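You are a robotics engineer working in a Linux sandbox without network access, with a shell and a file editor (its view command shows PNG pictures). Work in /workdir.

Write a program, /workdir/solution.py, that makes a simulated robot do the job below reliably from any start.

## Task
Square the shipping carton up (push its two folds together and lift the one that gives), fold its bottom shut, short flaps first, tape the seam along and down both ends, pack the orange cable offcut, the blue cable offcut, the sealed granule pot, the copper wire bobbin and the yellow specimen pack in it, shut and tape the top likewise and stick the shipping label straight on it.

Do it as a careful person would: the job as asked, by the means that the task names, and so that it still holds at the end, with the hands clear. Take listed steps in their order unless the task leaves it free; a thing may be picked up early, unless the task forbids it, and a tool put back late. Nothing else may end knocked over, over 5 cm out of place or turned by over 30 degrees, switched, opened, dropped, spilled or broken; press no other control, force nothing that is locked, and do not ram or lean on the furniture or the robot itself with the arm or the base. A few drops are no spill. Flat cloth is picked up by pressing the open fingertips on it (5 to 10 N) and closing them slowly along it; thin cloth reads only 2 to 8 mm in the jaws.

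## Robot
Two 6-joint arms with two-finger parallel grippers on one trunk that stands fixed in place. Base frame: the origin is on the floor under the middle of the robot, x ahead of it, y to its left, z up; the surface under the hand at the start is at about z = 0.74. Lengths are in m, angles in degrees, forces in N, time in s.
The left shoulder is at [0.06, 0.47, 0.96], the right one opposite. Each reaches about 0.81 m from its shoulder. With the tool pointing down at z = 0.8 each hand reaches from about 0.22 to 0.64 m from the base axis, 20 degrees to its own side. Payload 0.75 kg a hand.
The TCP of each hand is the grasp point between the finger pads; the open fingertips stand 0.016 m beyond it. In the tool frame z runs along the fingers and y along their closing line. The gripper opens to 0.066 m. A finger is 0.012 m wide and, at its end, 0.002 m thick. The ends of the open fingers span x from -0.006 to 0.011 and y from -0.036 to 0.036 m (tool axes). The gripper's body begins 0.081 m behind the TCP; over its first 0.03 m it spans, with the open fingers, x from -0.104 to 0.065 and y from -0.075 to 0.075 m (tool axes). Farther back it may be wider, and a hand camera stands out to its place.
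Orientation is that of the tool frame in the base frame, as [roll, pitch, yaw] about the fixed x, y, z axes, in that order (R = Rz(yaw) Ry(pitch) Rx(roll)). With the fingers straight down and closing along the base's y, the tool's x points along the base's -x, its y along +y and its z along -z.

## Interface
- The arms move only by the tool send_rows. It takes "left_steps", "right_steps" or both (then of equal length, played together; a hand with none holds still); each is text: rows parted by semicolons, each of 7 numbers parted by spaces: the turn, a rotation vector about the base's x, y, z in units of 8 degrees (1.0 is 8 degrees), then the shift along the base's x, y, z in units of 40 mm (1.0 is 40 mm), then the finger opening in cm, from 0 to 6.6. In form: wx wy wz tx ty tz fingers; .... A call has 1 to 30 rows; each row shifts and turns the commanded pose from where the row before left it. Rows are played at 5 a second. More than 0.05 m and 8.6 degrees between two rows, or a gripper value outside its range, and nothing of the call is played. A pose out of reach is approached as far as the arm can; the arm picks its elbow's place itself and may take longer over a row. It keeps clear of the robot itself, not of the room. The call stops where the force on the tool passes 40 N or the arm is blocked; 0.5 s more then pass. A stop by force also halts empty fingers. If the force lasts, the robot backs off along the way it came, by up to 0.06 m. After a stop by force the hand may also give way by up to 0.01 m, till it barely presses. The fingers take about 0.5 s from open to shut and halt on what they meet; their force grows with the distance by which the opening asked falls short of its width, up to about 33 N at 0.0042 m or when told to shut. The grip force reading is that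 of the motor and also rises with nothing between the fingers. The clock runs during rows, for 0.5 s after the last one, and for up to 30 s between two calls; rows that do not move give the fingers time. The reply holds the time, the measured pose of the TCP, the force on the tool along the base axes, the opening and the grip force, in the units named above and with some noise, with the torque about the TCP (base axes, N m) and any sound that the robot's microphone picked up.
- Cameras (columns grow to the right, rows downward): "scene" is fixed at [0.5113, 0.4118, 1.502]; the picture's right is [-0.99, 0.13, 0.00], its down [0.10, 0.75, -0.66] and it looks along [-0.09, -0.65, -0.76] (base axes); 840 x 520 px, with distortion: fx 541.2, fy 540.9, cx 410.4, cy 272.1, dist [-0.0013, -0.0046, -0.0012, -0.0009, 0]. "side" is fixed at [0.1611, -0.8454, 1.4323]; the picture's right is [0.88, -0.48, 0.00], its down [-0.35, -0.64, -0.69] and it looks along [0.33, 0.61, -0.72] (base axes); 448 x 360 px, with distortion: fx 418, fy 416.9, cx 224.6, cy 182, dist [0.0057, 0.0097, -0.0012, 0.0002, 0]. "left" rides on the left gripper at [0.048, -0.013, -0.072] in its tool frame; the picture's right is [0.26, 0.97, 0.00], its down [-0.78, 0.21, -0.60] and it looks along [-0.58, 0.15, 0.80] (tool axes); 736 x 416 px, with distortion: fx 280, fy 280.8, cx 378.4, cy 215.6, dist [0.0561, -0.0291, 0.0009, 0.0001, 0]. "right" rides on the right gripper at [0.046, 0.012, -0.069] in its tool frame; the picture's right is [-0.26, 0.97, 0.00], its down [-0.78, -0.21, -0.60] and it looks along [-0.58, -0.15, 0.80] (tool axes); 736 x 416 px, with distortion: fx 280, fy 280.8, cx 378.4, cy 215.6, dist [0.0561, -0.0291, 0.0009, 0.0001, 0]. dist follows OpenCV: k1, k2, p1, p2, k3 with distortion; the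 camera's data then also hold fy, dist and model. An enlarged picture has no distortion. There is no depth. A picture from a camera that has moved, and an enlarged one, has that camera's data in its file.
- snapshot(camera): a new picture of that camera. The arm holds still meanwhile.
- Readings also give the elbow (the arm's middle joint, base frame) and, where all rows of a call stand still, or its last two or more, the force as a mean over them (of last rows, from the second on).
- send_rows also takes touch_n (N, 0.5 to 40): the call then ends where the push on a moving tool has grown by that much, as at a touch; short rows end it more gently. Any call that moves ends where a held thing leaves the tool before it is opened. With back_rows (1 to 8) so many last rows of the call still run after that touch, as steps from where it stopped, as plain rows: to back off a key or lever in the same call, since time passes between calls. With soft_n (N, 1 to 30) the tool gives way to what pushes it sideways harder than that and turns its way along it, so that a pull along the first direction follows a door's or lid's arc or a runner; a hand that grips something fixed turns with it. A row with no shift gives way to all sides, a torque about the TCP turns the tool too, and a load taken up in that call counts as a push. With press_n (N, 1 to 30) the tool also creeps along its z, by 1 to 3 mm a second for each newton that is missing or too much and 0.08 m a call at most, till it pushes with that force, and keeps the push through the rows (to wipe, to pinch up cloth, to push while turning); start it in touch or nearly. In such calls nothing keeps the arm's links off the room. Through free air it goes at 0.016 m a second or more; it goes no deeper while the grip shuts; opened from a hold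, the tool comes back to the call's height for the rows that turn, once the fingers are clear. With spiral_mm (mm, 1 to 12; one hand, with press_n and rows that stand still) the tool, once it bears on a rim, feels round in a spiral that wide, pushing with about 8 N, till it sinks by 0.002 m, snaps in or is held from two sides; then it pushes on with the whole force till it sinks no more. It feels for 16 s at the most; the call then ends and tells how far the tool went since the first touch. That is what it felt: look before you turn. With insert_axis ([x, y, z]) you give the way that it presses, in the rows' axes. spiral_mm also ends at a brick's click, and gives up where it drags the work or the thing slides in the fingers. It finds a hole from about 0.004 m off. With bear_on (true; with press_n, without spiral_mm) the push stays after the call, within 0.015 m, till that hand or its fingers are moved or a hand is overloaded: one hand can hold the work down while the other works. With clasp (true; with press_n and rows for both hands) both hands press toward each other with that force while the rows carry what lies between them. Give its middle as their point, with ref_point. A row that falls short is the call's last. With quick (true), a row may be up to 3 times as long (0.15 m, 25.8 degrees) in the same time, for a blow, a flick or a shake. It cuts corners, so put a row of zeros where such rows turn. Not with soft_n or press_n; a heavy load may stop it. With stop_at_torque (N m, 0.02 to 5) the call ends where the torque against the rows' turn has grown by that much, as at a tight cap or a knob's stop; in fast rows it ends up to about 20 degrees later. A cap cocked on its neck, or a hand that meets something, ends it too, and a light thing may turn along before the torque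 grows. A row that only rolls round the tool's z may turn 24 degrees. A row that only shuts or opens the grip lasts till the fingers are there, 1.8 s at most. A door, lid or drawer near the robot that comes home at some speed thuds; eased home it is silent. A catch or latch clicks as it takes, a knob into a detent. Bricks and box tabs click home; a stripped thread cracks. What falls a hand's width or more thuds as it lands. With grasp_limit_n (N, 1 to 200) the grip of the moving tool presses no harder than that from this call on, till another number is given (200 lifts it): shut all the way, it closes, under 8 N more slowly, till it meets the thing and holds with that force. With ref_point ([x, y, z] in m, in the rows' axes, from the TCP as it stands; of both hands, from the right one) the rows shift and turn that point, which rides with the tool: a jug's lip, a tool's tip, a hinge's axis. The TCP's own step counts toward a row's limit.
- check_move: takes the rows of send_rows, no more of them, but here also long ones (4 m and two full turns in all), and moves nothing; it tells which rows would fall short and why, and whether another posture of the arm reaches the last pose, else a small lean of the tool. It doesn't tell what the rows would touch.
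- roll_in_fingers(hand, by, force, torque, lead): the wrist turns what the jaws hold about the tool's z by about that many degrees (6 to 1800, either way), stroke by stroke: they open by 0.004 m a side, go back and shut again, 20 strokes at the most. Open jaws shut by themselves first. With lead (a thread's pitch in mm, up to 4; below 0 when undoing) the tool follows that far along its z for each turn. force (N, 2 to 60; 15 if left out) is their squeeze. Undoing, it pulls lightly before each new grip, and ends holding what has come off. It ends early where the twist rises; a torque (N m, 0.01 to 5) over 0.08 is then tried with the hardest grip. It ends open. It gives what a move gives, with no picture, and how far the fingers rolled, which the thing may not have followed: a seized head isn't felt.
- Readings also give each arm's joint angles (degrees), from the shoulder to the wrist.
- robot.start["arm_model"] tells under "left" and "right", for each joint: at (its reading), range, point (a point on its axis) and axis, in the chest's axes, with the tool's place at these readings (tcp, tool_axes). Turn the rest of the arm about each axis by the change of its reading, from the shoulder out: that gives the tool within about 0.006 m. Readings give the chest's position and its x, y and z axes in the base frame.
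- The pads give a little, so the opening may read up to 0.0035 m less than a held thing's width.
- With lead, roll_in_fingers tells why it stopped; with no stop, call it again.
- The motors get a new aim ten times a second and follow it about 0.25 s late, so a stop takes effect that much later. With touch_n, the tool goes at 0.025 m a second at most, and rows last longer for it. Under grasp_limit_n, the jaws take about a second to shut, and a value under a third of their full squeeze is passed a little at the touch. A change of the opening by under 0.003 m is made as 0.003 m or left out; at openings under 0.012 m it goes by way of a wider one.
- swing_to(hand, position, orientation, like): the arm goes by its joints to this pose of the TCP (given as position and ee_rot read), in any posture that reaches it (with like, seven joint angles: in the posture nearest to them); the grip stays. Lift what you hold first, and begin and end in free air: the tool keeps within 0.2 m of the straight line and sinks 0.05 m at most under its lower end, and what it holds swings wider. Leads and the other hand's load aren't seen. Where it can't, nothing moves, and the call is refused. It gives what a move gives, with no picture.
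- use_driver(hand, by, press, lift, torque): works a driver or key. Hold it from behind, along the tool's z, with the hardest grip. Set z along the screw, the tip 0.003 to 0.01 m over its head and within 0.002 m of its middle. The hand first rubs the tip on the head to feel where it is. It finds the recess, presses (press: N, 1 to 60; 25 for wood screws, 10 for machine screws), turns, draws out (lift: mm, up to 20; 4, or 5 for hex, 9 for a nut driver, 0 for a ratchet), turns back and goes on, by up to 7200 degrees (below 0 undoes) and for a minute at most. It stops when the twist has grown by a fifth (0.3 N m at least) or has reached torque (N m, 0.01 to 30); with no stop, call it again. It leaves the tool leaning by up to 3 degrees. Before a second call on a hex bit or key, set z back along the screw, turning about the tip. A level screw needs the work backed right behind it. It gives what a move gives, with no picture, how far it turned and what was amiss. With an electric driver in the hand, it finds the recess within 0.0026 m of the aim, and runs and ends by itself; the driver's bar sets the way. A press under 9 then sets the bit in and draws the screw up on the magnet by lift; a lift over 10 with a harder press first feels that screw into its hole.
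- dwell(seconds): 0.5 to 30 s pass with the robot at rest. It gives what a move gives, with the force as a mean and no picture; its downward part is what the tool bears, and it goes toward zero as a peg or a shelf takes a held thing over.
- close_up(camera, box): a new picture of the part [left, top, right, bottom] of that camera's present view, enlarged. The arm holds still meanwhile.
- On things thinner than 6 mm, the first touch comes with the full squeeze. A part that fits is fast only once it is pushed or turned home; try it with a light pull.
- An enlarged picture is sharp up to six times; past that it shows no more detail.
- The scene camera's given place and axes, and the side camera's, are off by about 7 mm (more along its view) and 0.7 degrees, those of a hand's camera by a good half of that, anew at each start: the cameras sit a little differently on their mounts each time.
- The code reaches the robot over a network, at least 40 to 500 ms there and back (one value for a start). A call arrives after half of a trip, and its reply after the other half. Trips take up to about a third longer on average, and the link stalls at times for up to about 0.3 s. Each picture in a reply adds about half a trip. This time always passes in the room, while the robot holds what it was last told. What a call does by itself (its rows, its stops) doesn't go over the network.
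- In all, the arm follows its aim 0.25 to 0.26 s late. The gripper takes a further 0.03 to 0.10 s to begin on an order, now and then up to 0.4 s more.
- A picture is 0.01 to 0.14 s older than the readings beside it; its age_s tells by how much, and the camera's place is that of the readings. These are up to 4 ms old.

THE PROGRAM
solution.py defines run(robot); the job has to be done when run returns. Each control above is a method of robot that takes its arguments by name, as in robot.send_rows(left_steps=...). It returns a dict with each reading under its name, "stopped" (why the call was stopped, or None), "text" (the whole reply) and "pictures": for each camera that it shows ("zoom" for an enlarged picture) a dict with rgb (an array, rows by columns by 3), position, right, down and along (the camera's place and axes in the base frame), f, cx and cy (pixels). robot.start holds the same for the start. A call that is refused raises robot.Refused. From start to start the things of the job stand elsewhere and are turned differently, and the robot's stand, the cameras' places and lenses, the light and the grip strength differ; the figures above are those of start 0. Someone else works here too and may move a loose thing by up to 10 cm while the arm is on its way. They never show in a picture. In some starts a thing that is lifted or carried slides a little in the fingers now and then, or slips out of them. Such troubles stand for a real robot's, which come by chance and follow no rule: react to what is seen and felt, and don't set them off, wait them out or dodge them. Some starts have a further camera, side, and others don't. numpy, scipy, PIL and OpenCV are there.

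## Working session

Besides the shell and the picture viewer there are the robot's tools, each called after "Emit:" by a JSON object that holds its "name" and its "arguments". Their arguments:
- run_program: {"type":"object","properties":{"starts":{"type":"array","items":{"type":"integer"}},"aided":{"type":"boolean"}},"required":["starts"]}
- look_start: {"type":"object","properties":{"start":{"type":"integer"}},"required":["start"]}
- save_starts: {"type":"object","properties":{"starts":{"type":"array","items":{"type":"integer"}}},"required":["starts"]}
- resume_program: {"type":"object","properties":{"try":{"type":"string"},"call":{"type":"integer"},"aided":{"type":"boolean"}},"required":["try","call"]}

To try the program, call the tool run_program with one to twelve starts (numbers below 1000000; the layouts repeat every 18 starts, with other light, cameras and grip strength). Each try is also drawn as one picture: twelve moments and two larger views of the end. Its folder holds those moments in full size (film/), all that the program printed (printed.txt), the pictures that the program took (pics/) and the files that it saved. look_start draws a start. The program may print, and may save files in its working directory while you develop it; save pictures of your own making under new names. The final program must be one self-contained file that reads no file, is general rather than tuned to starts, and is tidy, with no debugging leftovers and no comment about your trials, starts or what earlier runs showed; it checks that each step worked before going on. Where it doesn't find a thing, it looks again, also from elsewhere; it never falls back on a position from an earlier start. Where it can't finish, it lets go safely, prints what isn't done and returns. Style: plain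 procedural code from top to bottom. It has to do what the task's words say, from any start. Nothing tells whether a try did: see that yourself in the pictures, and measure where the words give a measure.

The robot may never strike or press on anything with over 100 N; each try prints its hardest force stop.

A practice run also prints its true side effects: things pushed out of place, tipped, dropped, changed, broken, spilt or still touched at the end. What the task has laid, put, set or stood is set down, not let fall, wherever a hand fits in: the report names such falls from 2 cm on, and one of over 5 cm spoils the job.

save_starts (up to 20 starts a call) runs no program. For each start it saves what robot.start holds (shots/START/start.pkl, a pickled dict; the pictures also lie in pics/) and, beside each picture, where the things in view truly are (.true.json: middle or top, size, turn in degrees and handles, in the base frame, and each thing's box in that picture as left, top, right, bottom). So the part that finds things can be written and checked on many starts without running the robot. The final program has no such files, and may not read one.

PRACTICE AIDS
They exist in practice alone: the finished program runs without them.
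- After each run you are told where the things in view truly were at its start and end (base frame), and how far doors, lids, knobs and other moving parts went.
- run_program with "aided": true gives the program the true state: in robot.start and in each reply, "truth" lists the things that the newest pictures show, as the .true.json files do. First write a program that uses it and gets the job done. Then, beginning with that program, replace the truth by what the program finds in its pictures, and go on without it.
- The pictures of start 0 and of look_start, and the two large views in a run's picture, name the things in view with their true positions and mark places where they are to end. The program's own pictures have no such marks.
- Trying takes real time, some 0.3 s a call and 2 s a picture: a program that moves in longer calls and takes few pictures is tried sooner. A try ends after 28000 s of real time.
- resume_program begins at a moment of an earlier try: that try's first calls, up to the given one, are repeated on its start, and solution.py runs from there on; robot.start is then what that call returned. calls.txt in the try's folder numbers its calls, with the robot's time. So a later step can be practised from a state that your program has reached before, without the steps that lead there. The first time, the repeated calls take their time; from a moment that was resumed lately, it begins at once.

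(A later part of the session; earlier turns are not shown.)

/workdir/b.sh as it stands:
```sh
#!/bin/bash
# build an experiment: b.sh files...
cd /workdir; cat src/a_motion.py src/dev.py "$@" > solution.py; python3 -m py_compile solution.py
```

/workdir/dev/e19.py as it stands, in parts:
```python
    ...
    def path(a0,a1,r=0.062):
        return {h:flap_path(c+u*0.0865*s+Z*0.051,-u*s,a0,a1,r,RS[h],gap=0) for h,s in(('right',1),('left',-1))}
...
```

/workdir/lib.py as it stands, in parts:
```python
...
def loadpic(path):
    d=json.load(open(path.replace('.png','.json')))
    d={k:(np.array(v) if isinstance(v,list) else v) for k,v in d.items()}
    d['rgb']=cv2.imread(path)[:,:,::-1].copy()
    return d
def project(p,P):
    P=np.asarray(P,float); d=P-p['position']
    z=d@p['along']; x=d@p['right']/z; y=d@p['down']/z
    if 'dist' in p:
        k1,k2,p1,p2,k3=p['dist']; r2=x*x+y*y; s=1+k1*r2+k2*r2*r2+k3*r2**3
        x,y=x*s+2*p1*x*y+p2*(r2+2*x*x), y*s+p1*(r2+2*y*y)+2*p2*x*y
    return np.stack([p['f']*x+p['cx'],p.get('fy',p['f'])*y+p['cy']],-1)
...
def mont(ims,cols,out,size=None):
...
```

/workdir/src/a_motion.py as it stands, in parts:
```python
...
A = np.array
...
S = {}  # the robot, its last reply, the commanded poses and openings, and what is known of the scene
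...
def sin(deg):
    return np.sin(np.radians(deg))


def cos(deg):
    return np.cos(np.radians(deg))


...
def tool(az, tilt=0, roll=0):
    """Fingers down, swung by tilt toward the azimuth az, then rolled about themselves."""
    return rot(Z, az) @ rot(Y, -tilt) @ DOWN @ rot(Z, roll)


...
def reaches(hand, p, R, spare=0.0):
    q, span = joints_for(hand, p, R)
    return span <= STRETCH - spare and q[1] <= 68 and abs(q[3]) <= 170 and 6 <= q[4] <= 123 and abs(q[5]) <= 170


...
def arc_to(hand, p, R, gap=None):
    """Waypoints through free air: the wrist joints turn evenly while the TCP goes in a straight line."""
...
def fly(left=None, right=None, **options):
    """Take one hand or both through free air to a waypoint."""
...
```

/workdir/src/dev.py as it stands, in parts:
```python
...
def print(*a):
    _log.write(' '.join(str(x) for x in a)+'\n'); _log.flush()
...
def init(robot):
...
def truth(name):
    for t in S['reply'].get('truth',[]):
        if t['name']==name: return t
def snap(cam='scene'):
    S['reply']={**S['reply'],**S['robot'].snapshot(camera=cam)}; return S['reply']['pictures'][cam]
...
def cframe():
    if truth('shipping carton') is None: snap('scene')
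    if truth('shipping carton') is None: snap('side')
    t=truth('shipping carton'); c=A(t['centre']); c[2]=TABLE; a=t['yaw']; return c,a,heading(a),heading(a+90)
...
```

```bash
cd /workdir && for f in gun1 e28 e32; do echo "=== $f"; cat dev/$f.py; done; ls runs; ls shots/0 shots/0/pics; python3 -c "
import json
for t in json.load(open('shots/0/pics/000_scene.true.json')): print(t)
" 2>&1 | cut -c1-700
```

```text
=== gun1
ROLLER=A([0.235,-0.0335,0])
def gunrel(quiet=False):
    for cam in('side','right','scene'):
        if truth('red tape gun') is None: snap(cam)
    t=truth('red tape gun'); p,R=pose('right'); R=R@rot(Z,180)
    h=R.T@(A(t['handles'][0])-p); d=R.T@(A(t['centre'])-A(t['handles'][0]))
    a=np.degrees(np.arctan2(d[2],-d[0])); s=np.degrees(np.arcsin(d[1]/np.linalg.norm(d)))-10.3
    G=rot(Y,a)@DOWN@rot(Z,s)
    if not quiet: print('   G a=%.1f side=%.1f h'%(a,s),f3(h))
    return rot(Z,180)@h,rot(Z,180)@G
def gunpose(P,trav,phi):
    h,G=S['gun']
    u=-Z*cos(phi)+trav*sin(phi); v=-trav*cos(phi)-Z*sin(phi)
    R=np.stack([u,v,np.cross(u,v)],1)@G.T
    return (A(P)-R@(h+G@ROLLER),R)
def pickgun(hc,yaw,a=25,du=0.052):
    u=heading(yaw); R=tool(yaw,a,180); g=hc+u*du-Z*0.008; chk('right',(g,R))
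    fly(right=(g-R[:,2]*0.08,R,0.05)); snap('right'); move('right',(g+Z*0.012,R),step=0.01); settle('right',g+Z*0.012); touch('right',-Z*0.04); show('table','right'); move('right',shifted('right',Z*0.012),step=0.004)
    grip('right',0,hold=4)
    move('right',shifted('right',Z*0.10,tool(yaw,35,180)),step=0.005,turn=1); move('right',shifted('right',Z*0.1),step=0.01,hold=2); show('up','right')
def where(top=0.929):
    h,G=gunrel(True); p,R=pose('right'); r=p+R@(h+G@ROLLER); c,a=box(); d=r-at_height(c,top); u=R@G[:,0]; w=R@G[:,2]
    print('      roller s=%.0f n=%.0f h=%.0f phi=%.0f lean=%.0f skew=%.0f a=%.0f | box'%(d@heading(a)*1e3,d@heading(a+90)*1e3,d[2]*1e3,np.degrees(np.arctan2(-u@heading(a),-u[2])),np.degrees(np.arcsin(w[2])),np.degrees(np.arcsin(w@heading(a))),np.degrees(np.arctan2(G[2,0],G[0,0]))),f3(c[:2]),'%.0f'%a,'| e',f3((p-S['aim']['right'][0])@rot(Z,a)),'F',f3(A(S['reply']['right_contact_force'])@rot(Z,a),1),'M',f3(A(S['reply']['right_moment'])@rot(Z,a),100),'gap %.1f'%(opening('right')*1e3))
=== e28
def run(robot):
    init(robot); snap('side')
    c,a=box(); top=at_height(c,0.929); e=heading(a); n=heading(a+90); tr=-e; P=lambda s,h:top+e*s+Z*h
    def roll(tag,s,h,phi,step=0.004,pic=None,**k):
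        w=gunpose(P(s,h)+S.get('off',0),tr,phi); why=move('right',w,step=step,turn=2,hold=1,**k); print(tag,s,h,phi); where()
        if pic: zoomat(pic,P(0.0,-0.02),0.12)
    roll('tilt',0.15,-0.04,72)
    roll('wall',0.125,-0.04,74,step=0.002)
    roll('up',0.125,0.025,74); roll('clear',0.135,0.05,55); roll('over',0.115,0.05,0); mark('over')
    S['gun']=gunrel(); S['off']=S['off']*Z
    roll('land',0.112,-0.025,0); roll('top',0.04,-0.025,0,pic='side'); snap('left')
    move('left',shifted('left',Z*0.07),shifted('left',Z*0.10+n*0.16)); mark('half')
    roll('top2',-0.04,-0.025,0); roll('top3',-0.118,-0.025,-5,pic='side'); roll('lift',-0.125,0.03,-10); roll('turn',-0.145,0.02,-80); mark('turned')
    w=tip_at(P(-0.01,0.05),tool(-90,48),0); chk('left',w); fly(left=(w[0]+n*0.06,*w[1:])); move('left',w); move('left',tip_at(P(-0.01,-0.032),w[1]),step=0.005); show('hold','left'); snap('side'); S['gun']=gunrel(); mark('end')
    roll('down',-0.145,-0.015,-82); roll('wall',-0.12,-0.015,-84,step=0.002); roll('wall',-0.12,-0.06,-84); snap('scene'); mark('walled')
    roll('tip',-0.13,-0.06,-35); roll('away',-0.18,0.0,-35); roll('away',-0.18,0.08,-20); snap('scene'); zoomat('scene',P(-0.1,-0.02),0.1)
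=== e32
def run(robot):
    init(robot); snap('side')
    c,a=box(); top=at_height(c,0.929); e=heading(a); n=heading(a+90); tr=-e; P=lambda s,h:top+e*s+Z*h
    for phi,h in((42,-0.048),(52,-0.044),(60,-0.04)):
        move('right',gunpose(P(0.16,h),tr,phi),step=0.005,turn=2); rebase('right'); S['gun']=gunrel(True); settle(right=gunpose(P(0.145,h),tr,phi)); S['gun']=gunrel(True); print('PHI',phi); where()
        S['heard']=''
        for s in(0.134,0.131,0.128,0.124,0.120,0.116):
            move('right',gunpose(P(s,h),tr,phi+max(0,0.135-s)*300),step=0.002,hold=1); where()
            if 'rip' in S['heard']: break
        if 'rip' in S['heard']: break
    move('right',gunpose(P(s,0.0),tr,phi+max(0,0.135-s)*300),step=0.003,hold=1); where()
    move('right',gunpose(P(0.15,0.03),tr,50),gunpose(P(0.2,0.10),tr,0),step=0.01); zoomat('side',P(0.11,-0.02),0.08)
002_start14
003_start14
004_start14
005_start14
006_start12
007_start12
008_start12
009_start4
010_start4
011_start14
012_start14
013_start14
014_start14
015_start14
016_start14
017_start14
018_start14
019_start14
020_start14
021_start14
022_start14
023_start14
024_start14
025_start14
026_start14
027_start14
028_start14
029_start14
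030_start14
031_start14
032_start14
033_start14
034_start14
035_start14
036_start14
037_start14
038_start14
039_start14
040_start14
041_start14
041_start32
041_start50
042_start14
043_start14
shots/0:
pics
start.pkl

shots/0/pics:
000_left.json
000_left.png
000_left.true.json
000_right.json
000_right.png
000_right.true.json
000_scene.json
000_scene.png
000_scene.true.json
000_side.json
000_side.png
000_side.true.json
time_s
things
```

View /workdir/start0/pics/000_scene.png

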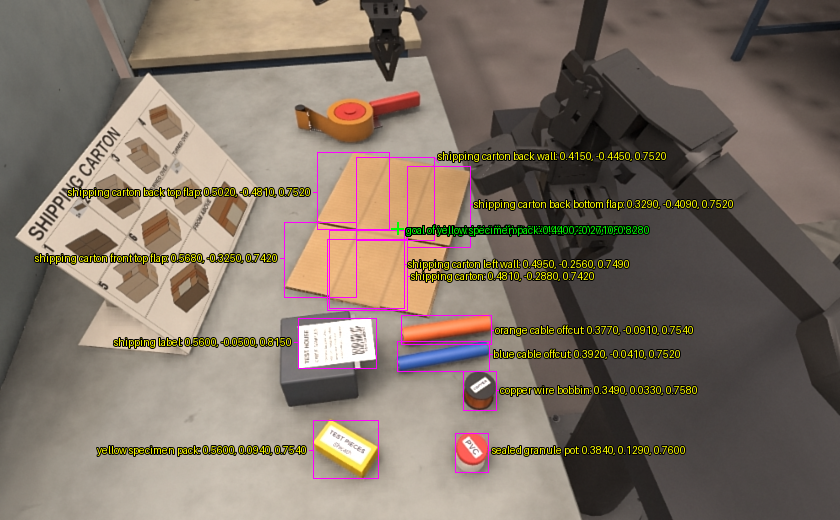

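```bash
cd /workdir && cat dev/layouts.py; python3 -c "
import json
for t in json.load(open('shots/0/pics/000_scene.true.json'))['things']: print({k:v for k,v in t.items() if k!='box'})
" 2>&1 | cut -c1-400; python3 dev/layouts.py; ls /tmp/*.png
```

```text
import sys; sys.path.insert(0,'/workdir')
from lib import *
ims=[]
for s in range(18):
    T={}
    for f in glob.glob(f'shots/{s}/pics/*.true.json'):
        t=json.load(open(f))
        for o in (t if isinstance(t,list) else t['things']): T[o['name']]=o
    acc=[]
    for cam in('scene','side'):
        p=loadpic(f'shots/{s}/pics/000_{cam}.png')
        acc.append(planeview(p,[0.85,0.5,0.74],[0,-1,0],[-1,0,0],1.35,0.8,0.004).astype(np.float32))
    im=np.maximum(*acc).astype(np.uint8)[:,:,::-1].copy()
    px=lambda P:(int((0.5-P[1])/0.004),int((0.85-P[0])/0.004))
    for x in(0.2,0.4,0.6): cv2.line(im,px([x,0.5]),px([x,-0.85]),(0,255,255),1)
    for y in(0.2,0,-0.2,-0.4): cv2.line(im,px([0.85,y]),px([0.05,y]),(0,255,255) if y else (0,0,255),1)
    l=T['shipping label']; a=np.radians(l['yaw']); e=np.array([np.cos(a),np.sin(a)]); u=np.array([-e[1],e[0]])
    c=np.array(l['centre'][:2])+u*0.026
    cv2.polylines(im,[np.array([px(c+e*i*0.06+u*j*0.059) for i,j in((1,1),(1,-1),(-1,-1),(-1,1))])],True,(0,255,0),2)
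    cv2.putText(im,str(s),(5,25),0,0.9,(0,255,0),2); ims.append(im)
mont(ims,4,'/tmp/a.png')
{'name': 'shipping carton', 'centre': [0.481, -0.288, 0.742], 'size': [0.24, 0.101, 0.004], 'yaw': -113.0, 'tilt': 0, 'foot_top_z': [0.74, 0.743]}
{'name': 'orange cable offcut', 'centre': [0.377, -0.091, 0.754], 'size': [0.15, 0.03, 0.028], 'yaw': 2.0, 'tilt': 0, 'foot_top_z': [0.74, 0.768]}
{'name': 'shipping carton inside', 'top': [0.44, -0.271, 0.828], 'size': [0.228, 0.158], 'yaw': -113.0}
{'name': 'blue cable offcut', 'centre': [0.392, -0.041, 0.752], 'size': [0.15, 0.026, 0.024], 'yaw': 3.0, 'tilt': 0, 'foot_top_z': [0.74, 0.764]}
{'name': 'sealed granule pot', 'centre': [0.384, 0.129, 0.76], 'size': [0.044, 0.044, 0.04], 'yaw': 117.0, 'tilt': 0, 'foot_top_z': [0.74, 0.78]}
{'name': 'copper wire bobbin', 'centre': [0.349, 0.033, 0.758], 'size': [0.048, 0.048, 0.036], 'yaw': -153.0, 'tilt': 0, 'foot_top_z': [0.74, 0.776]}
{'name': 'yellow specimen pack', 'centre': [0.56, 0.094, 0.754], 'size': [0.042, 0.084, 0.028], 'yaw': -129.0, 'tilt': 0, 'foot_top_z': [0.74, 0.768]}
{'name': 'shipping label', 'centre': [0.56, -0.05, 0.815], 'size': [0.076, 0.114, 0.0], 'yaw': -90.0, 'tilt': 0, 'foot_top_z': [0.814, 0.816]}
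{'name': 'shipping carton back wall', 'centre': [0.415, -0.445, 0.752], 'moves': 'turns', 'axis': [-0.92, 0.39, 0.0], 'pivot': [0.369, -0.555, 0.75], 'now': 178.0, 'shut_open': [90.0, 0.0]}
{'name': 'shipping carton right wall', 'centre': [0.402, -0.477, 0.745], 'moves': 'turns', 'axis': [-0.92, 0.39, 0.0], 'pivot': [0.435, -0.399, 0.743], 'now': 2.0, 'shut_open': [90.0, 0.0]}
{'name': 'shipping carton back top flap', 'centre': [0.502, -0.481, 0.752], 'handles': [[0.534, -0.495, 0.752]], 'moves': 'turns', 'axis': [0.39, 0.92, 0.0], 'pivot': [0.462, -0.464, 0.752], 'now': 0.0, 'shut_open': [90.0, 0.0]}
{'name': 'shipping carton back bottom flap', 'centre': [0.329, -0.409, 0.752], 'handles': [[0.282, -0.431, 0.752]], 'moves': 'turns', 'axis': [-0.39, -0.92, 0.0], 'pivot': [0.369, -0.425, 0.752], 'now': 0.0, 'shut_open': [90.0, 0.0]}
{'name': 'shipping carton right top flap', 'centre': [0.485, -0.512, 0.745], 'handles': [[0.517, -0.526, 0.745]], 'moves': 'turns', 'axis': [-0.39, -0.92, 0.03], 'pivot': [0.445, -0.495, 0.745], 'now': -0.0, 'shut_open': [90.0, 0.0]}
{'name': 'shipping carton right bottom flap', 'centre': [0.319, -0.442, 0.745], 'handles': [[0.297, -0.404, 0.744]], 'moves': 'turns', 'axis': [0.39, 0.92, -0.03], 'pivot': [0.359, -0.459, 0.745], 'now': -0.0, 'shut_open': [90.0, 0.0]}
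{'name': 'shipping carton left wall', 'centre': [0.495, -0.256, 0.749], 'moves': 'turns', 'axis': [-0.92, 0.39, 0.0], 'pivot': [0.462, -0.334, 0.75], 'now': 2.0, 'shut_open': [90.0, 0.0]}
{'name': 'shipping carton front top flap', 'centre': [0.568, -0.325, 0.742], 'handles': [[0.6, -0.338, 0.742]], 'moves': 'turns', 'axis': [-0.39, -0.92, 0.0], 'pivot': [0.528, -0.308, 0.742], 'now': 0.0, 'shut_open': [90.0, 0.0]}
/tmp/a.png
/tmp/m0.png
/tmp/m1.png
/tmp/m2.png
```

View /tmp/a.png

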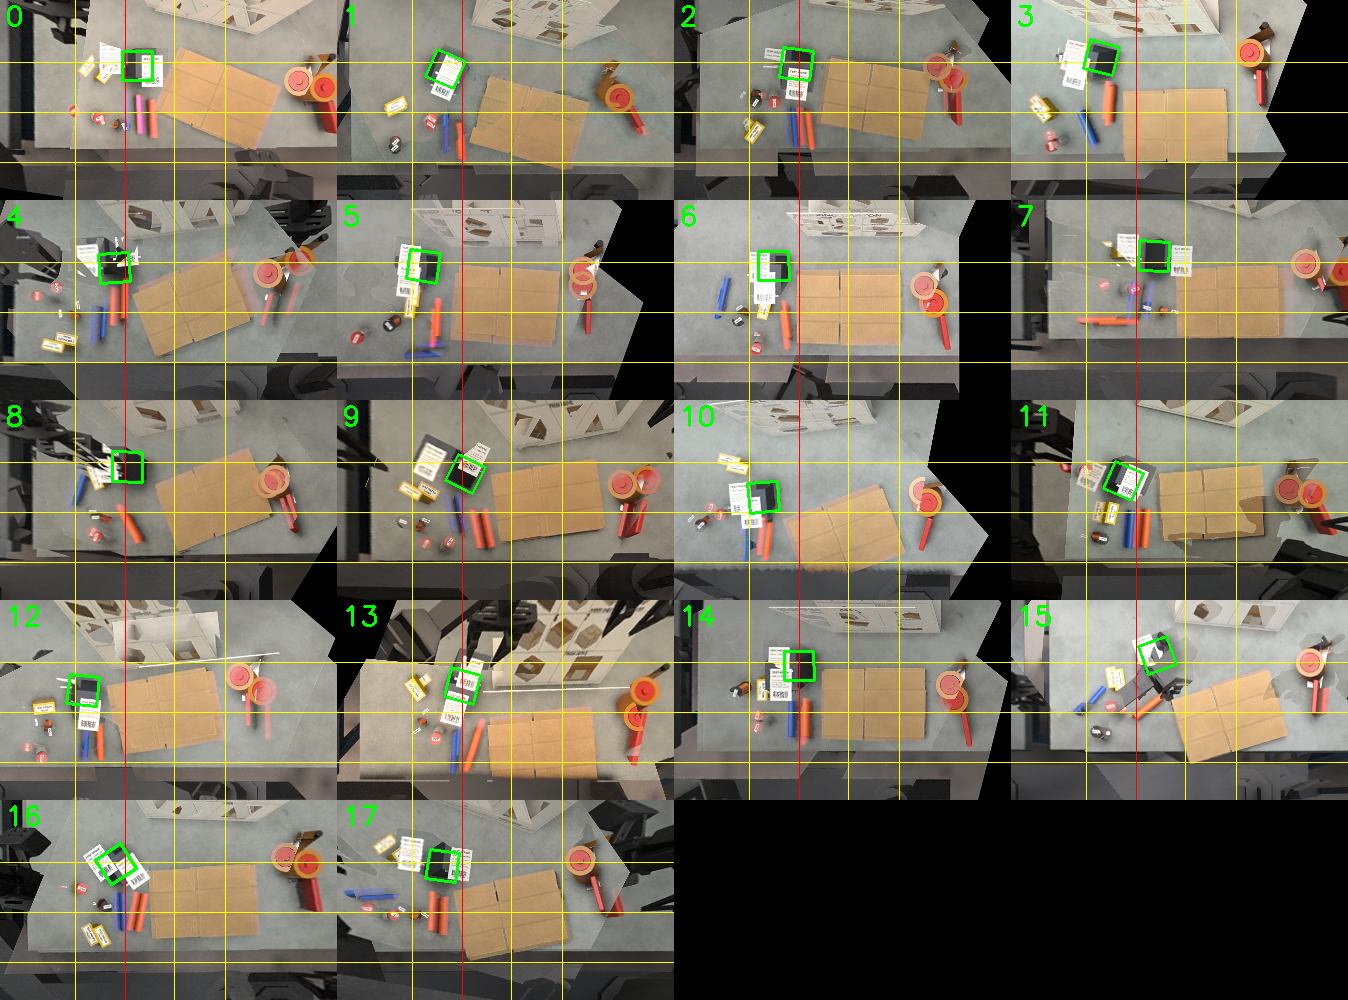

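```bash
cd /workdir && ls runs/043_start14 runs/043_start14/pics | head -30; python3 - <<'E'
from lib import *
for s in range(18):
    T={}
    for f in glob.glob(f'shots/{s}/pics/*.true.json'):
        for o in json.load(open(f))['things']: T[o['name']]=o
    p=loadpic(f'shots/{s}/pics/000_scene.png')
    f=lambda o:'%4d %4d %4d'%(o['centre'][0]*1e3,o['centre'][1]*1e3,o['yaw'])
    g=T['red tape gun']
    print('%2d'%s,'C',f(T['shipping carton']),'| L',f(T['shipping label']),'| G %4d %4d %4d'%(g['handles'][0][0]*1e3,g['handles'][0][1]*1e3,g['yaw']),'| cam',np.round(p['position'],2),'f%d'%p['f'],p['rgb'].shape[:2], '|', ' '.join('%d,%d'%(T[n]['centre'][0]*100,T[n]['centre'][1]*100) for n in('orange cable offcut','blue cable offcut','sealed granule pot','copper wire bobbin','yellow specimen pack')))
print([k for k in T])
E
```

```text
runs/043_start14:
calls.txt
film
film.png
log.txt
pics
printed.txt
solution.py

runs/043_start14/pics:
287_side.json
287_side.png
303_side.json
303_side.png
304_zoom.json
304_zoom.pngTraceback (most recent call last):
  File "<stdin>", line 8, in <module>
KeyError: 'red tape gun'
```

```bash
cd /workdir && python3 - <<'E'
from lib import *
mont([f'shots/{s}/pics/000_scene.png' for s in range(18)],4,'/tmp/a.png',(420,260))
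E
```

```text
(no output)
```

View /tmp/a.png

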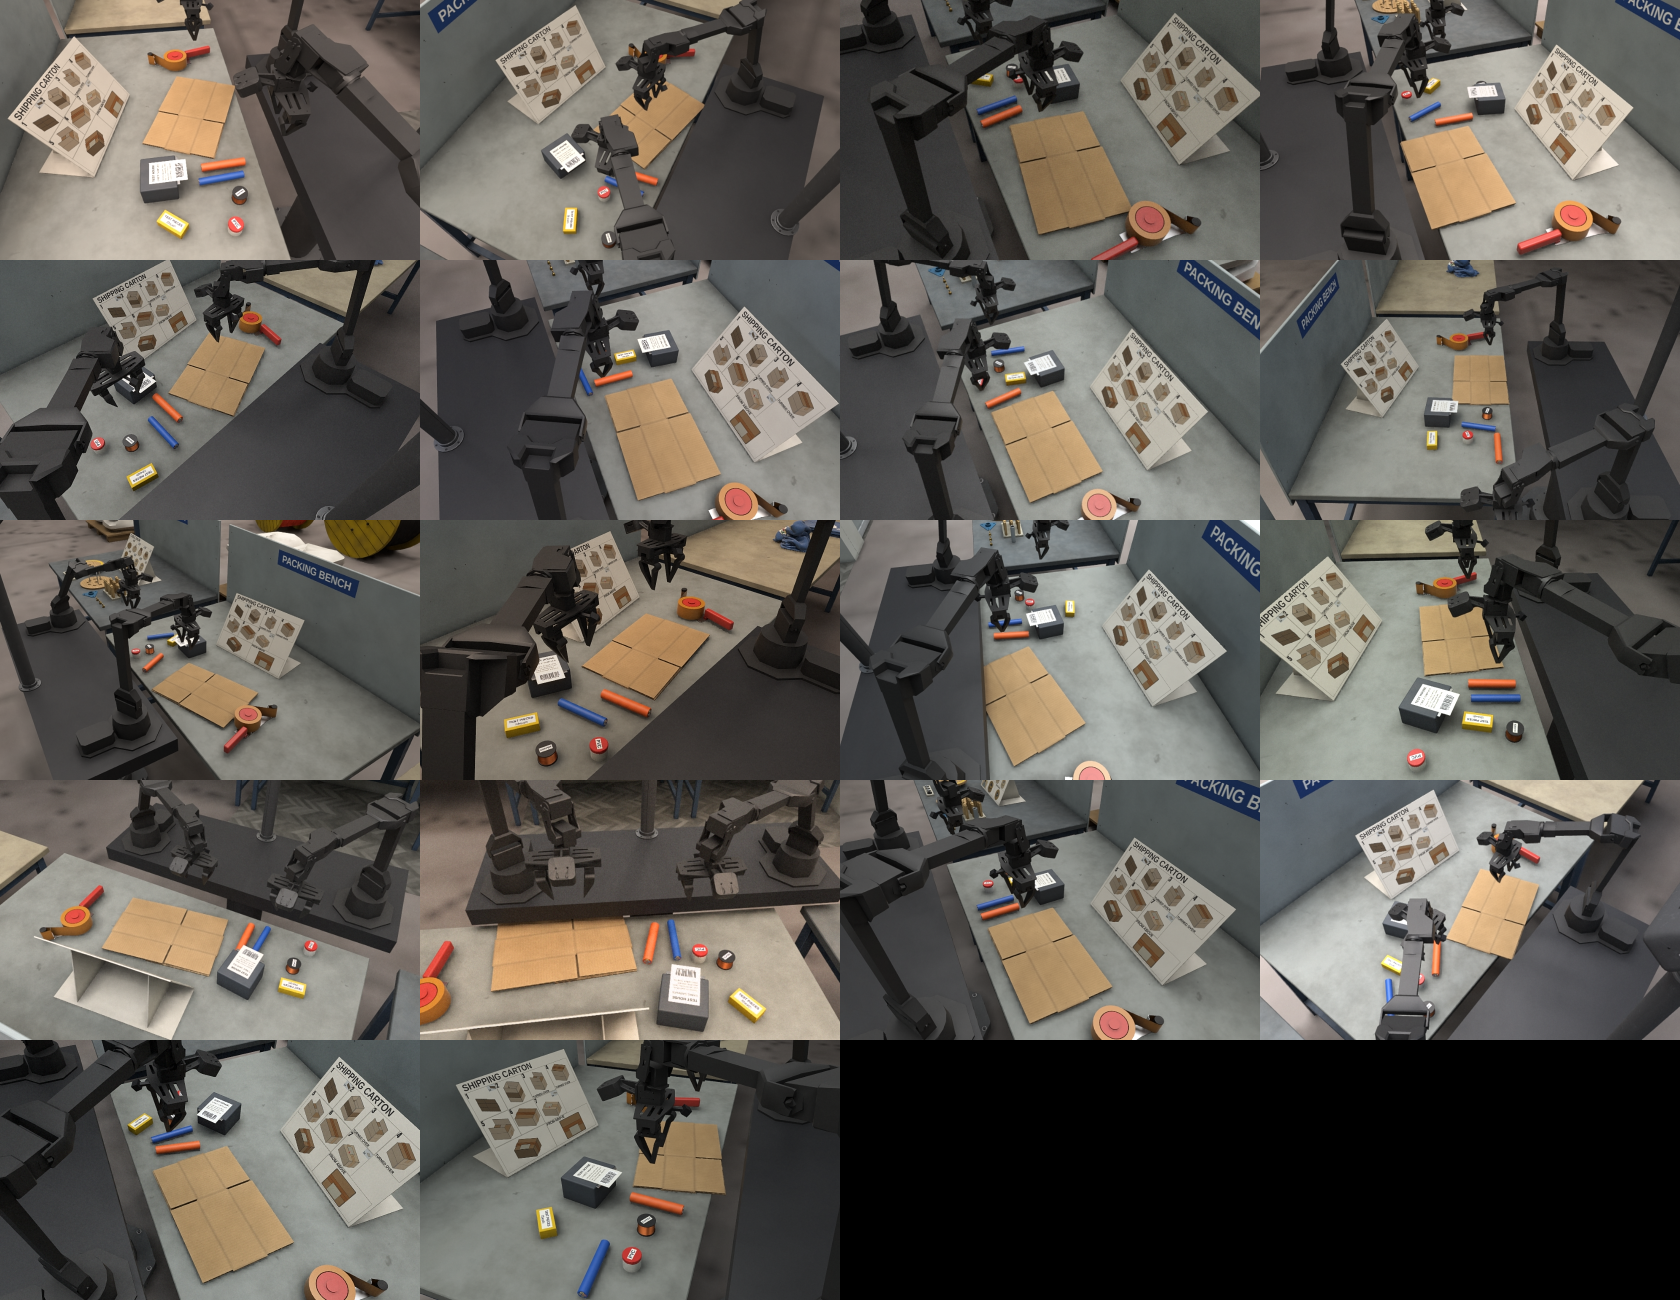

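```bash
cd /workdir && python3 - <<'E'
from lib import *
for s in range(18):
    T={}
    for f in glob.glob(f'shots/{s}/pics/*.true.json'):
        for o in json.load(open(f))['things']: T[o['name']]=o
    p=loadpic(f'shots/{s}/pics/000_scene.png')
    f=lambda o:'%4d %4d %4d'%(o['centre'][0]*1e3,o['centre'][1]*1e3,o['yaw']) if o else '-'
    g=T.get('red tape gun')
    print('%2d'%s,'C',f(T.get('shipping carton')),'| L',f(T.get('shipping label')),'| G %4d %4d %4d'%(g['handles'][0][0]*1e3,g['handles'][0][1]*1e3,g['yaw']) if g else '| G -','| cam',np.round(p['position'],2),'f%d'%p['f'], '|', ' '.join('%d,%d'%(T[n]['centre'][0]*100,T[n]['centre'][1]*100) if n in T else '-' for n in('orange cable offcut','blue cable offcut','sealed granule pot','copper wire bobbin','yellow specimen pack')))
print([k for k in T]); print(g)
E
cat runs/043_start14/printed.txt | head; tail -5 runs/043_start14/calls.txt
```

```text
 0 C  481 -288 -113 | L  560  -50  -90 | G - | cam [0.51 0.41 1.5 ] f541 | 37,-9 39,-4 38,12 34,3 56,9
 1 C  389 -181 -105 | L  550   76 -113 | G - | cam [0.07 0.6  1.93] f722 | 29,1 32,7 37,13 28,27 43,26
 2 C  476 -221  -99 | L  567   13  -97 | G - | cam [ 0.16 -0.79  1.58] f650 | 34,-4 35,2 46,9 46,17 34,17
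 3 C  362  -80  -89 | L  594  145 -104 | G - | cam [ 0.1  -0.96  1.66] f722 | 45,8 35,17 31,28 63,25 43,34
 4 C  389 -189  -69 | L  552   39  -86 | G - | cam [-0.11  0.36  1.56] f543 | 41,2 34,9 44,28 38,20 26,24
 5 C  432  -89  -94 | L  559  157  -98 | G - | cam [ 0.17 -0.57  1.63] f577 | 36,9 25,13 33,37 37,25 44,18
 6 C  440 -115  -90 | L  560  100  -90 | G - | cam [ 0.17 -0.84  1.87] f714 | 37,4 48,29 31,14 41,21 45,12
 7 C  439 -290  -89 | L  599  -72  -92 | G - | cam [0.48 1.12 1.86] f722 | 36,11 44,-1 49,6 40,-9 64,7
 8 C  424 -264  -70 | L  556  -10  -91 | G - | cam [-0.21 -1.41  1.79] f722 | 35,-2 50,19 30,9 39,9 54,10
 9 C  420 -266  -82 | L  531   -1 -116 | G - | cam [-0.13  0.4   1.41] f671 | 31,-9 38,0 25,7 33,16 46,14
10 C - | L  436  139  -85 | G - | cam [ 0.31 -0.65  1.6 ] f519 | 30,11 28,19 40,28 36,36 59,23
11 C  416 -225  -86 | L  502   60 -113 | G - | cam [0.47 0.57 1.44] f571 | 32,-3 32,2 55,20 29,14 38,10
12 C  410  -72  -80 | L  462  169  -96 | G - | cam [1.15 0.36 1.78] f722 | 32,11 31,17 27,34 36,31 45,33
13 C  252 -233  -84 | L  481    5 -105 | G - | cam [ 0.96 -0.19  1.56] f683 | 28,-4 27,2 34,8 37,15 52,16
14 C  440 -215  -90 | L  560    0  -90 | G - | cam [ 0.19 -0.83  1.49] f559 | 37,-4 37,2 37,12 50,20 51,11
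15 C  360 -290  -74 | L  604  -94  -70 | G - | cam [-0.09  0.44  1.91] f722 | 42,-4 44,18 41,7 31,13 52,7
16 C  440 -218  -87 | L  571   21  -56 | G - | cam [ 0.22 -0.78  1.56] f635 | 40,-4 40,2 50,19 43,9 31,11
17 C  369 -126  -79 | L  560   80  -98 | G - | cam [0.23 0.78 1.38] f682 | 38,7 46,33 38,28 39,17 63,24
['shipping carton', 'orange cable offcut', 'shipping carton inside', 'blue cable offcut', 'sealed granule pot', 'copper wire bobbin', 'yellow specimen pack', 'shipping label', 'shipping carton left wall', 'shipping carton left bottom flap', 'shipping carton front bottom flap', 'shipping carton left top flap', 'shipping carton front top flap', 'label feeder', 'shipping carton back wall', 'shipping carton back bottom flap']
None
243 560.2 s send_rows
244 564.1 s send_rows
245 569.7 s send_rows
246 569.8 s snapshot
247 570.0 s close_up
```

```bash
cd /workdir && cat > dev/e33.py <<'E'
CAMP={'left':(A([0.048,-0.013,-0.072]),A([-0.58,0.15,0.80])),'right':(A([0.046,0.012,-0.069]),A([-0.58,-0.15,0.80]))}
def run(robot):
    init(robot); rng=np.random.default_rng(1); snap('scene'); c,a,e,u=cframe(); m=c+e*0.085
    pickle.dump(robot.start['truth'],open('truth.pkl','wb')); rec=[]
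    rest={'left':(A([0.3,0.35,1.05]),tool(0)),'right':(A([0.3,-0.6,1.05]),tool(0))}
    fly(**rest)
    for h in('right','left'):
        n=0
        for it in range(20000):
            R=tool(rng.uniform(-180,180),rng.uniform(0,70),rng.choice([0,180,90,-90])); o,al=CAMP[h]
            if (R@al)[2]>-0.6: continue
            p=m+rng.uniform(-.05,.05,3)*[1,1,0]-R@(al*rng.uniform(0.25,0.36)+o)
            if p[2]<0.9 or p[0]>0.5 or p[0]<0.22 or not reaches(h,p,R,0.02): continue
            if h=='right' and p[1]>-0.05: continue
            way=arc_to(h,p,R)
            if min(w[0][2]-0.1*w[1][2,2]-0.12*np.hypot(*w[1][2,:2]) for w in way)<0.87 or max(w[0][0]-0.1*w[1][0,2] for w in way)>0.52: continue
            if fly(**{h:(p,R)}): continue
            snap(h); rec.append((h,{k:v for k,v in S['reply'].items() if k not in('pictures',)},{k:v for k,v in S['reply']['pictures'][h].items() if k!='rgb'},S['slack'][h])); n+=1
            if n>=14: break
        fly(**{h:rest[h]})
    pickle.dump(rec,open('rec.pkl','wb')); print(rec[0][2])
E
./b.sh dev/e33.py
```

```text
(no output)
```

Emit:
{"name": "run_program", "arguments": {"starts": [14,3,6], "aided": true}}

```text
start 14: the program ran to its end; ended at 244 s after 80 calls; force stops 0; side effects: none; picture: runs/044_start14/film.png
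truly, at the start (base frame, m): shipping carton middle [0.44, -0.215, 0.742], turned -90.0 degrees; orange cable offcut middle [0.375, -0.04, 0.754], turned 0.0 degrees; shipping carton inside top [0.395, -0.215, 0.828], turned -90.0 degrees; blue cable offcut middle [0.375, 0.02, 0.752], turned 0.0 degrees; sealed granule pot middle [0.378, 0.122, 0.76], turned 159.0 degrees; copper wire bobbin middle [0.504, 0.208, 0.758], turned 161.0 degrees; yellow specimen pack middle [0.51, 0.115, 0.754], turned -90.0 degrees; shipping label middle [0.56, 0.0, 0.815], turned -90.0 degrees; shipping carton front bottom flap middle [0.346, -0.215, 0.742], turned to 0.0 degrees (shut 90.0, open 0.0); shipping carton left bottom flap middle [0.35, -0.18, 0.749], turned to 0.0 degrees (shut 90.0, open 0.0); shipping carton back bottom flap middle [0.346, -0.385, 0.752], turned to 0.0 degrees (shut 90.0, open 0.0); shipping carton left wall middle [0.44, -0.18, 0.749], turned to 2.0 degrees (shut 90.0, open 0.0); shipping carton back wall middle [0.44, -0.385, 0.752], turned to 178.0 degrees (shut 90.0, open 0.0); shipping carton right bottom flap middle [0.35, -0.42, 0.745], turned to -0.0 degrees (shut 90.0, open 0.0); shipping carton right wall middle [0.44, -0.42, 0.745], turned to 2.0 degrees (shut 90.0, open 0.0); shipping carton front top flap middle [0.534, -0.215, 0.742], turned to 0.0 degrees (shut 90.0, open 0.0)
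truly, at the end (base frame, m): orange cable offcut middle [0.375, -0.04, 0.754], turned 0.0 degrees; shipping carton inside top [0.395, -0.215, 0.828], turned -90.0 degrees; blue cable offcut middle [0.375, 0.02, 0.752], turned 0.0 degrees; sealed granule pot middle [0.378, 0.122, 0.76], turned 159.0 degrees; copper wire bobbin middle [0.504, 0.208, 0.758], turned 161.0 degrees; yellow specimen pack middle [0.51, 0.115, 0.754], turned -90.0 degrees; shipping label middle [0.56, 0.0, 0.815], turned -90.0 degrees; red tape gun middle [0.459, -0.631, 0.769], turned 10.0 degrees; shipping carton right bottom flap middle [0.35, -0.42, 0.745], turned to -0.0 degrees (shut 90.0, open 0.0); shipping carton back bottom flap middle [0.346, -0.385, 0.752], turned to 0.0 degrees (shut 90.0, open 0.0); shipping carton right wall middle [0.44, -0.42, 0.745], turned to 2.0 degrees (shut 90.0, open 0.0); shipping carton back wall middle [0.44, -0.385, 0.752], turned to 178.0 degrees (shut 90.0, open 0.0); shipping carton right top flap middle [0.53, -0.42, 0.745], turned to -0.0 degrees (shut 90.0, open 0.0); shipping carton back top flap middle [0.534, -0.385, 0.752], turned to 0.0 degrees (shut 90.0, open 0.0)
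truly, parts that move: shipping carton front bottom flap turns from 90 (shut) to 0 (open) degrees: 0 at the start, 0 to 0 on the way, 0 at the end; shipping carton left bottom flap turns from 90 (shut) to 0 (open) degrees: 0 at the start, 0 to 0 on the way, 0 at the end; shipping carton back bottom flap turns from 90 (shut) to 0 (open) degrees: 0 at the start, 0 to 0 on the way, 0 at the end; shipping carton left wall turns from 90 (shut) to 0 (open) degrees: 2 at the start, 2 to 2 on the way, 2 at the end; shipping carton back wall turns from 90 (shut) to 0 (open) degrees: 178 at the start, 178 to 178 on the way, 178 at the end; shipping carton right bottom flap turns from 90 (shut) to 0 (open) degrees: -0 at the start, -0 to -0 on the way, -0 at the end; shipping carton right wall turns from 90 (shut) to 0 (open) degrees: 2 at the start, 2 to 2 on the way, 2 at the end; shipping carton front top flap turns from 90 (shut) to 0 (open) degrees: 0 at the start, 0 to 0 on the way, 0 at the end

start 3: the program ran to its end; ended at 182 s after 71 calls; force stops 0; side effects: none; picture: runs/044_start3/film.png
truly, at the start (base frame, m): shipping carton middle [0.362, -0.08, 0.742], turned -89.0 degrees; orange cable offcut middle [0.452, 0.087, 0.754], turned 176.0 degrees; shipping carton inside top [0.317, -0.08, 0.828], turned -89.0 degrees; blue cable offcut middle [0.359, 0.176, 0.752], turned 23.0 degrees; sealed granule pot middle [0.311, 0.283, 0.76], turned 16.0 degrees; copper wire bobbin middle [0.636, 0.252, 0.758], turned 179.0 degrees; yellow specimen pack middle [0.434, 0.341, 0.754], turned 131.0 degrees; shipping label middle [0.594, 0.145, 0.815], turned -104.0 degrees; shipping carton left bottom flap middle [0.272, -0.046, 0.749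], turned to 0.0 degrees (shut 90.0, open 0.0); shipping carton front bottom flap middle [0.268, -0.081, 0.742], turned to 0.0 degrees (shut 90.0, open 0.0); shipping carton left wall middle [0.362, -0.045, 0.749], turned to 2.0 degrees (shut 90.0, open 0.0); label feeder middle [0.619, 0.139, 0.777], turned -104.0 degrees; shipping carton back bottom flap middle [0.27, -0.251, 0.752], turned to 0.0 degrees (shut 90.0, open 0.0); shipping carton left top flap middle [0.452, -0.044, 0.749], turned to 0.0 degrees (shut 90.0, open 0.0); shipping carton back wall middle [0.364, -0.25, 0.752], turned to 178.0 degrees (shut 90.0, open 0.0); shipping carton front top flap middle [0.456, -0.079, 0.742], turned to 0.0 degrees (shut 90.0, open 0.0)
truly, at the end (base frame, m): shipping carton middle [0.362, -0.08, 0.742], turned -89.0 degrees; orange cable offcut middle [0.452, 0.087, 0.754], turned 176.0 degrees; shipping carton inside top [0.317, -0.08, 0.828], turned -89.0 degrees; blue cable offcut middle [0.359, 0.176, 0.752], turned 23.0 degrees; sealed granule pot middle [0.311, 0.283, 0.76], turned 16.0 degrees; copper wire bobbin middle [0.636, 0.252, 0.758], turned 179.0 degrees; yellow specimen pack middle [0.434, 0.341, 0.754], turned 131.0 degrees; shipping label middle [0.594, 0.145, 0.815], turned -104.0 degrees; red tape gun middle [0.582, -0.501, 0.769], turned 1.0 degrees; shipping carton right bottom flap middle [0.274, -0.286, 0.745], turned to -0.0 degrees (shut 90.0, open 0.0)
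truly, parts that move: shipping carton left bottom flap turns from 90 (shut) to 0 (open) degrees: 0 at the start, 0 to 0 on the way, 0 at the end; shipping carton front bottom flap turns from 90 (shut) to 0 (open) degrees: 0 at the start, 0 to 0 on the way, 0 at the end; shipping carton left wall turns from 90 (shut) to 0 (open) degrees: 2 at the start, 2 to 2 on the way, 2 at the end; shipping carton back bottom flap turns from 90 (shut) to 0 (open) degrees: 0 at the start, 0 to 0 on the way, 0 at the end; shipping carton left top flap turns from 90 (shut) to 0 (open) degrees: 0 at the start, 0 to 0 on the way, 0 at the end; shipping carton back wall turns from 90 (shut) to 0 (open) degrees: 178 at the start, 178 to 178 on the way, 178 at the end; shipping carton front top flap turns from 90 (shut) to 0 (open) degrees: 0 at the start, 0 to 0 on the way, 0 at the end; shipping carton right bottom flap turns from 90 (shut) to 0 (open) degrees: -0 at the start, -0 to -0 on the way, -0 at the end

start 6: the program ran to its end; ended at 210 s after 75 calls; force stops 0; side effects: none; picture: runs/044_start6/film.png
truly, at the start (base frame, m): shipping carton middle [0.44, -0.115, 0.742], turned -90.0 degrees; orange cable offcut middle [0.373, 0.044, 0.754], turned 6.0 degrees; shipping carton inside top [0.395, -0.115, 0.828], turned -90.0 degrees; blue cable offcut middle [0.484, 0.292, 0.752], turned 167.0 degrees; sealed granule pot middle [0.31, 0.147, 0.76], turned -115.0 degrees; copper wire bobbin middle [0.416, 0.216, 0.758], turned 125.0 degrees; yellow specimen pack middle [0.455, 0.121, 0.754], turned -104.0 degrees; shipping label middle [0.56, 0.1, 0.815], turned -90.0 degrees; label feeder middle [0.586, 0.1, 0.777], turned -90.0 degrees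; shipping carton left bottom flap middle [0.35, -0.08, 0.749], turned to 0.0 degrees (shut 90.0, open 0.0); shipping carton front bottom flap middle [0.346, -0.115, 0.742], turned to 0.0 degrees (shut 90.0, open 0.0); shipping carton left wall middle [0.44, -0.08, 0.749], turned to 2.0 degrees (shut 90.0, open 0.0); shipping carton back bottom flap middle [0.346, -0.285, 0.752], turned to 0.0 degrees (shut 90.0, open 0.0); shipping carton right bottom flap middle [0.35, -0.32, 0.745], turned to -0.0 degrees (shut 90.0, open 0.0); shipping carton back wall middle [0.44, -0.285, 0.752], turned to 178.0 degrees (shut 90.0, open 0.0); shipping carton left top flap middle [0.53, -0.08, 0.749], turned to 0.0 degrees (shut 90.0, open 0.0)
truly, at the end (base frame, m): orange cable offcut middle [0.373, 0.044, 0.754], turned 6.0 degrees; shipping carton inside top [0.395, -0.115, 0.828], turned -90.0 degrees; blue cable offcut middle [0.484, 0.292, 0.752], turned 167.0 degrees; sealed granule pot middle [0.31, 0.147, 0.76], turned -115.0 degrees; copper wire bobbin middle [0.416, 0.216, 0.758], turned 125.0 degrees; yellow specimen pack middle [0.455, 0.121, 0.754], turned -104.0 degrees; shipping label middle [0.56, 0.1, 0.815], turned -90.0 degrees; red tape gun middle [0.459, -0.531, 0.769], turned 10.0 degrees; shipping carton right bottom flap middle [0.35, -0.32, 0.745], turned to -0.0 degrees (shut 90.0, open 0.0); shipping carton back bottom flap middle [0.346, -0.285, 0.752], turned to 0.0 degrees (shut 90.0, open 0.0)
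truly, parts that move: shipping carton left bottom flap turns from 90 (shut) to 0 (open) degrees: 0 at the start, 0 to 0 on the way, 0 at the end; shipping carton front bottom flap turns from 90 (shut) to 0 (open) degrees: 0 at the start, 0 to 0 on the way, 0 at the end; shipping carton left wall turns from 90 (shut) to 0 (open) degrees: 2 at the start, 2 to 2 on the way, 2 at the end; shipping carton back bottom flap turns from 90 (shut) to 0 (open) degrees: 0 at the start, 0 to 0 on the way, 0 at the end; shipping carton right bottom flap turns from 90 (shut) to 0 (open) degrees: -0 at the start, -0 to -0 on the way, -0 at the end; shipping carton back wall turns from 90 (shut) to 0 (open) degrees: 178 at the start, 178 to 178 on the way, 178 at the end; shipping carton left top flap turns from 90 (shut) to 0 (open) degrees: 0 at the start, 0 to 0 on the way, 0 at the end; shipping carton right wall turns from 90 (shut) to 0 (open) degrees: 2 at the start, 2 to 2 on the way, 2 at the end
```

```bash
cd /workdir && cat runs/044_start14/log.txt; cat > /tmp/v.py <<'E'
import sys; sys.path.insert(0,'/workdir')
from lib import *
import pickle
d=sys.argv[1]; T=[t for t in pickle.load(open(d+'/truth.pkl','rb')) if t['name']=='shipping carton'][0]
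c=np.array(T['centre']); a=np.radians(T['yaw']); e=np.array([np.cos(a),np.sin(a),0]); u=np.array([-e[1],e[0],0]); c[2]=0.748
ims=[]
for f in sorted(glob.glob(d+'/pics/*[t].png')):
    if '/000' in f: continue
    p=loadpic(f); im=p['rgb'][:,:,::-1].copy()
    C=[c+e*i+u*j for i,j in((-0.12,-0.135),(0.29,-0.135),(0.29,0.135),(-0.12,0.135))]
    for k in range(4):
        P=C[k]+np.linspace(0,1,30)[:,None]*(C[(k+1)%4]-C[k]); cv2.polylines(im,[project(p,P).astype(np.int32)],False,(0,255,0),1)
    ims.append(im)
mont([ims[i] for i in (0,1,2,3,4,5,14,15,16)],3,'/tmp/a.png',(560,316))
E
python3 /tmp/v.py runs/044_start14
```

```text
{'position': array([ 0.32  , -0.3362,  1.0263]), 'right': array([-0.5665, -0.7981, -0.205 ]), 'down': array([-0.731 ,  0.6016, -0.3222]), 'along': array([ 0.3805, -0.0327, -0.9242]), 'f': 280.0, 'cx': 378.4, 'cy': 215.6, 'fy': 280.8, 'dist': array([ 0.0561, -0.0291,  0.0009,  0.0001,  0.    ]), 'model': 'radial', 'age_s': 0.037}
```

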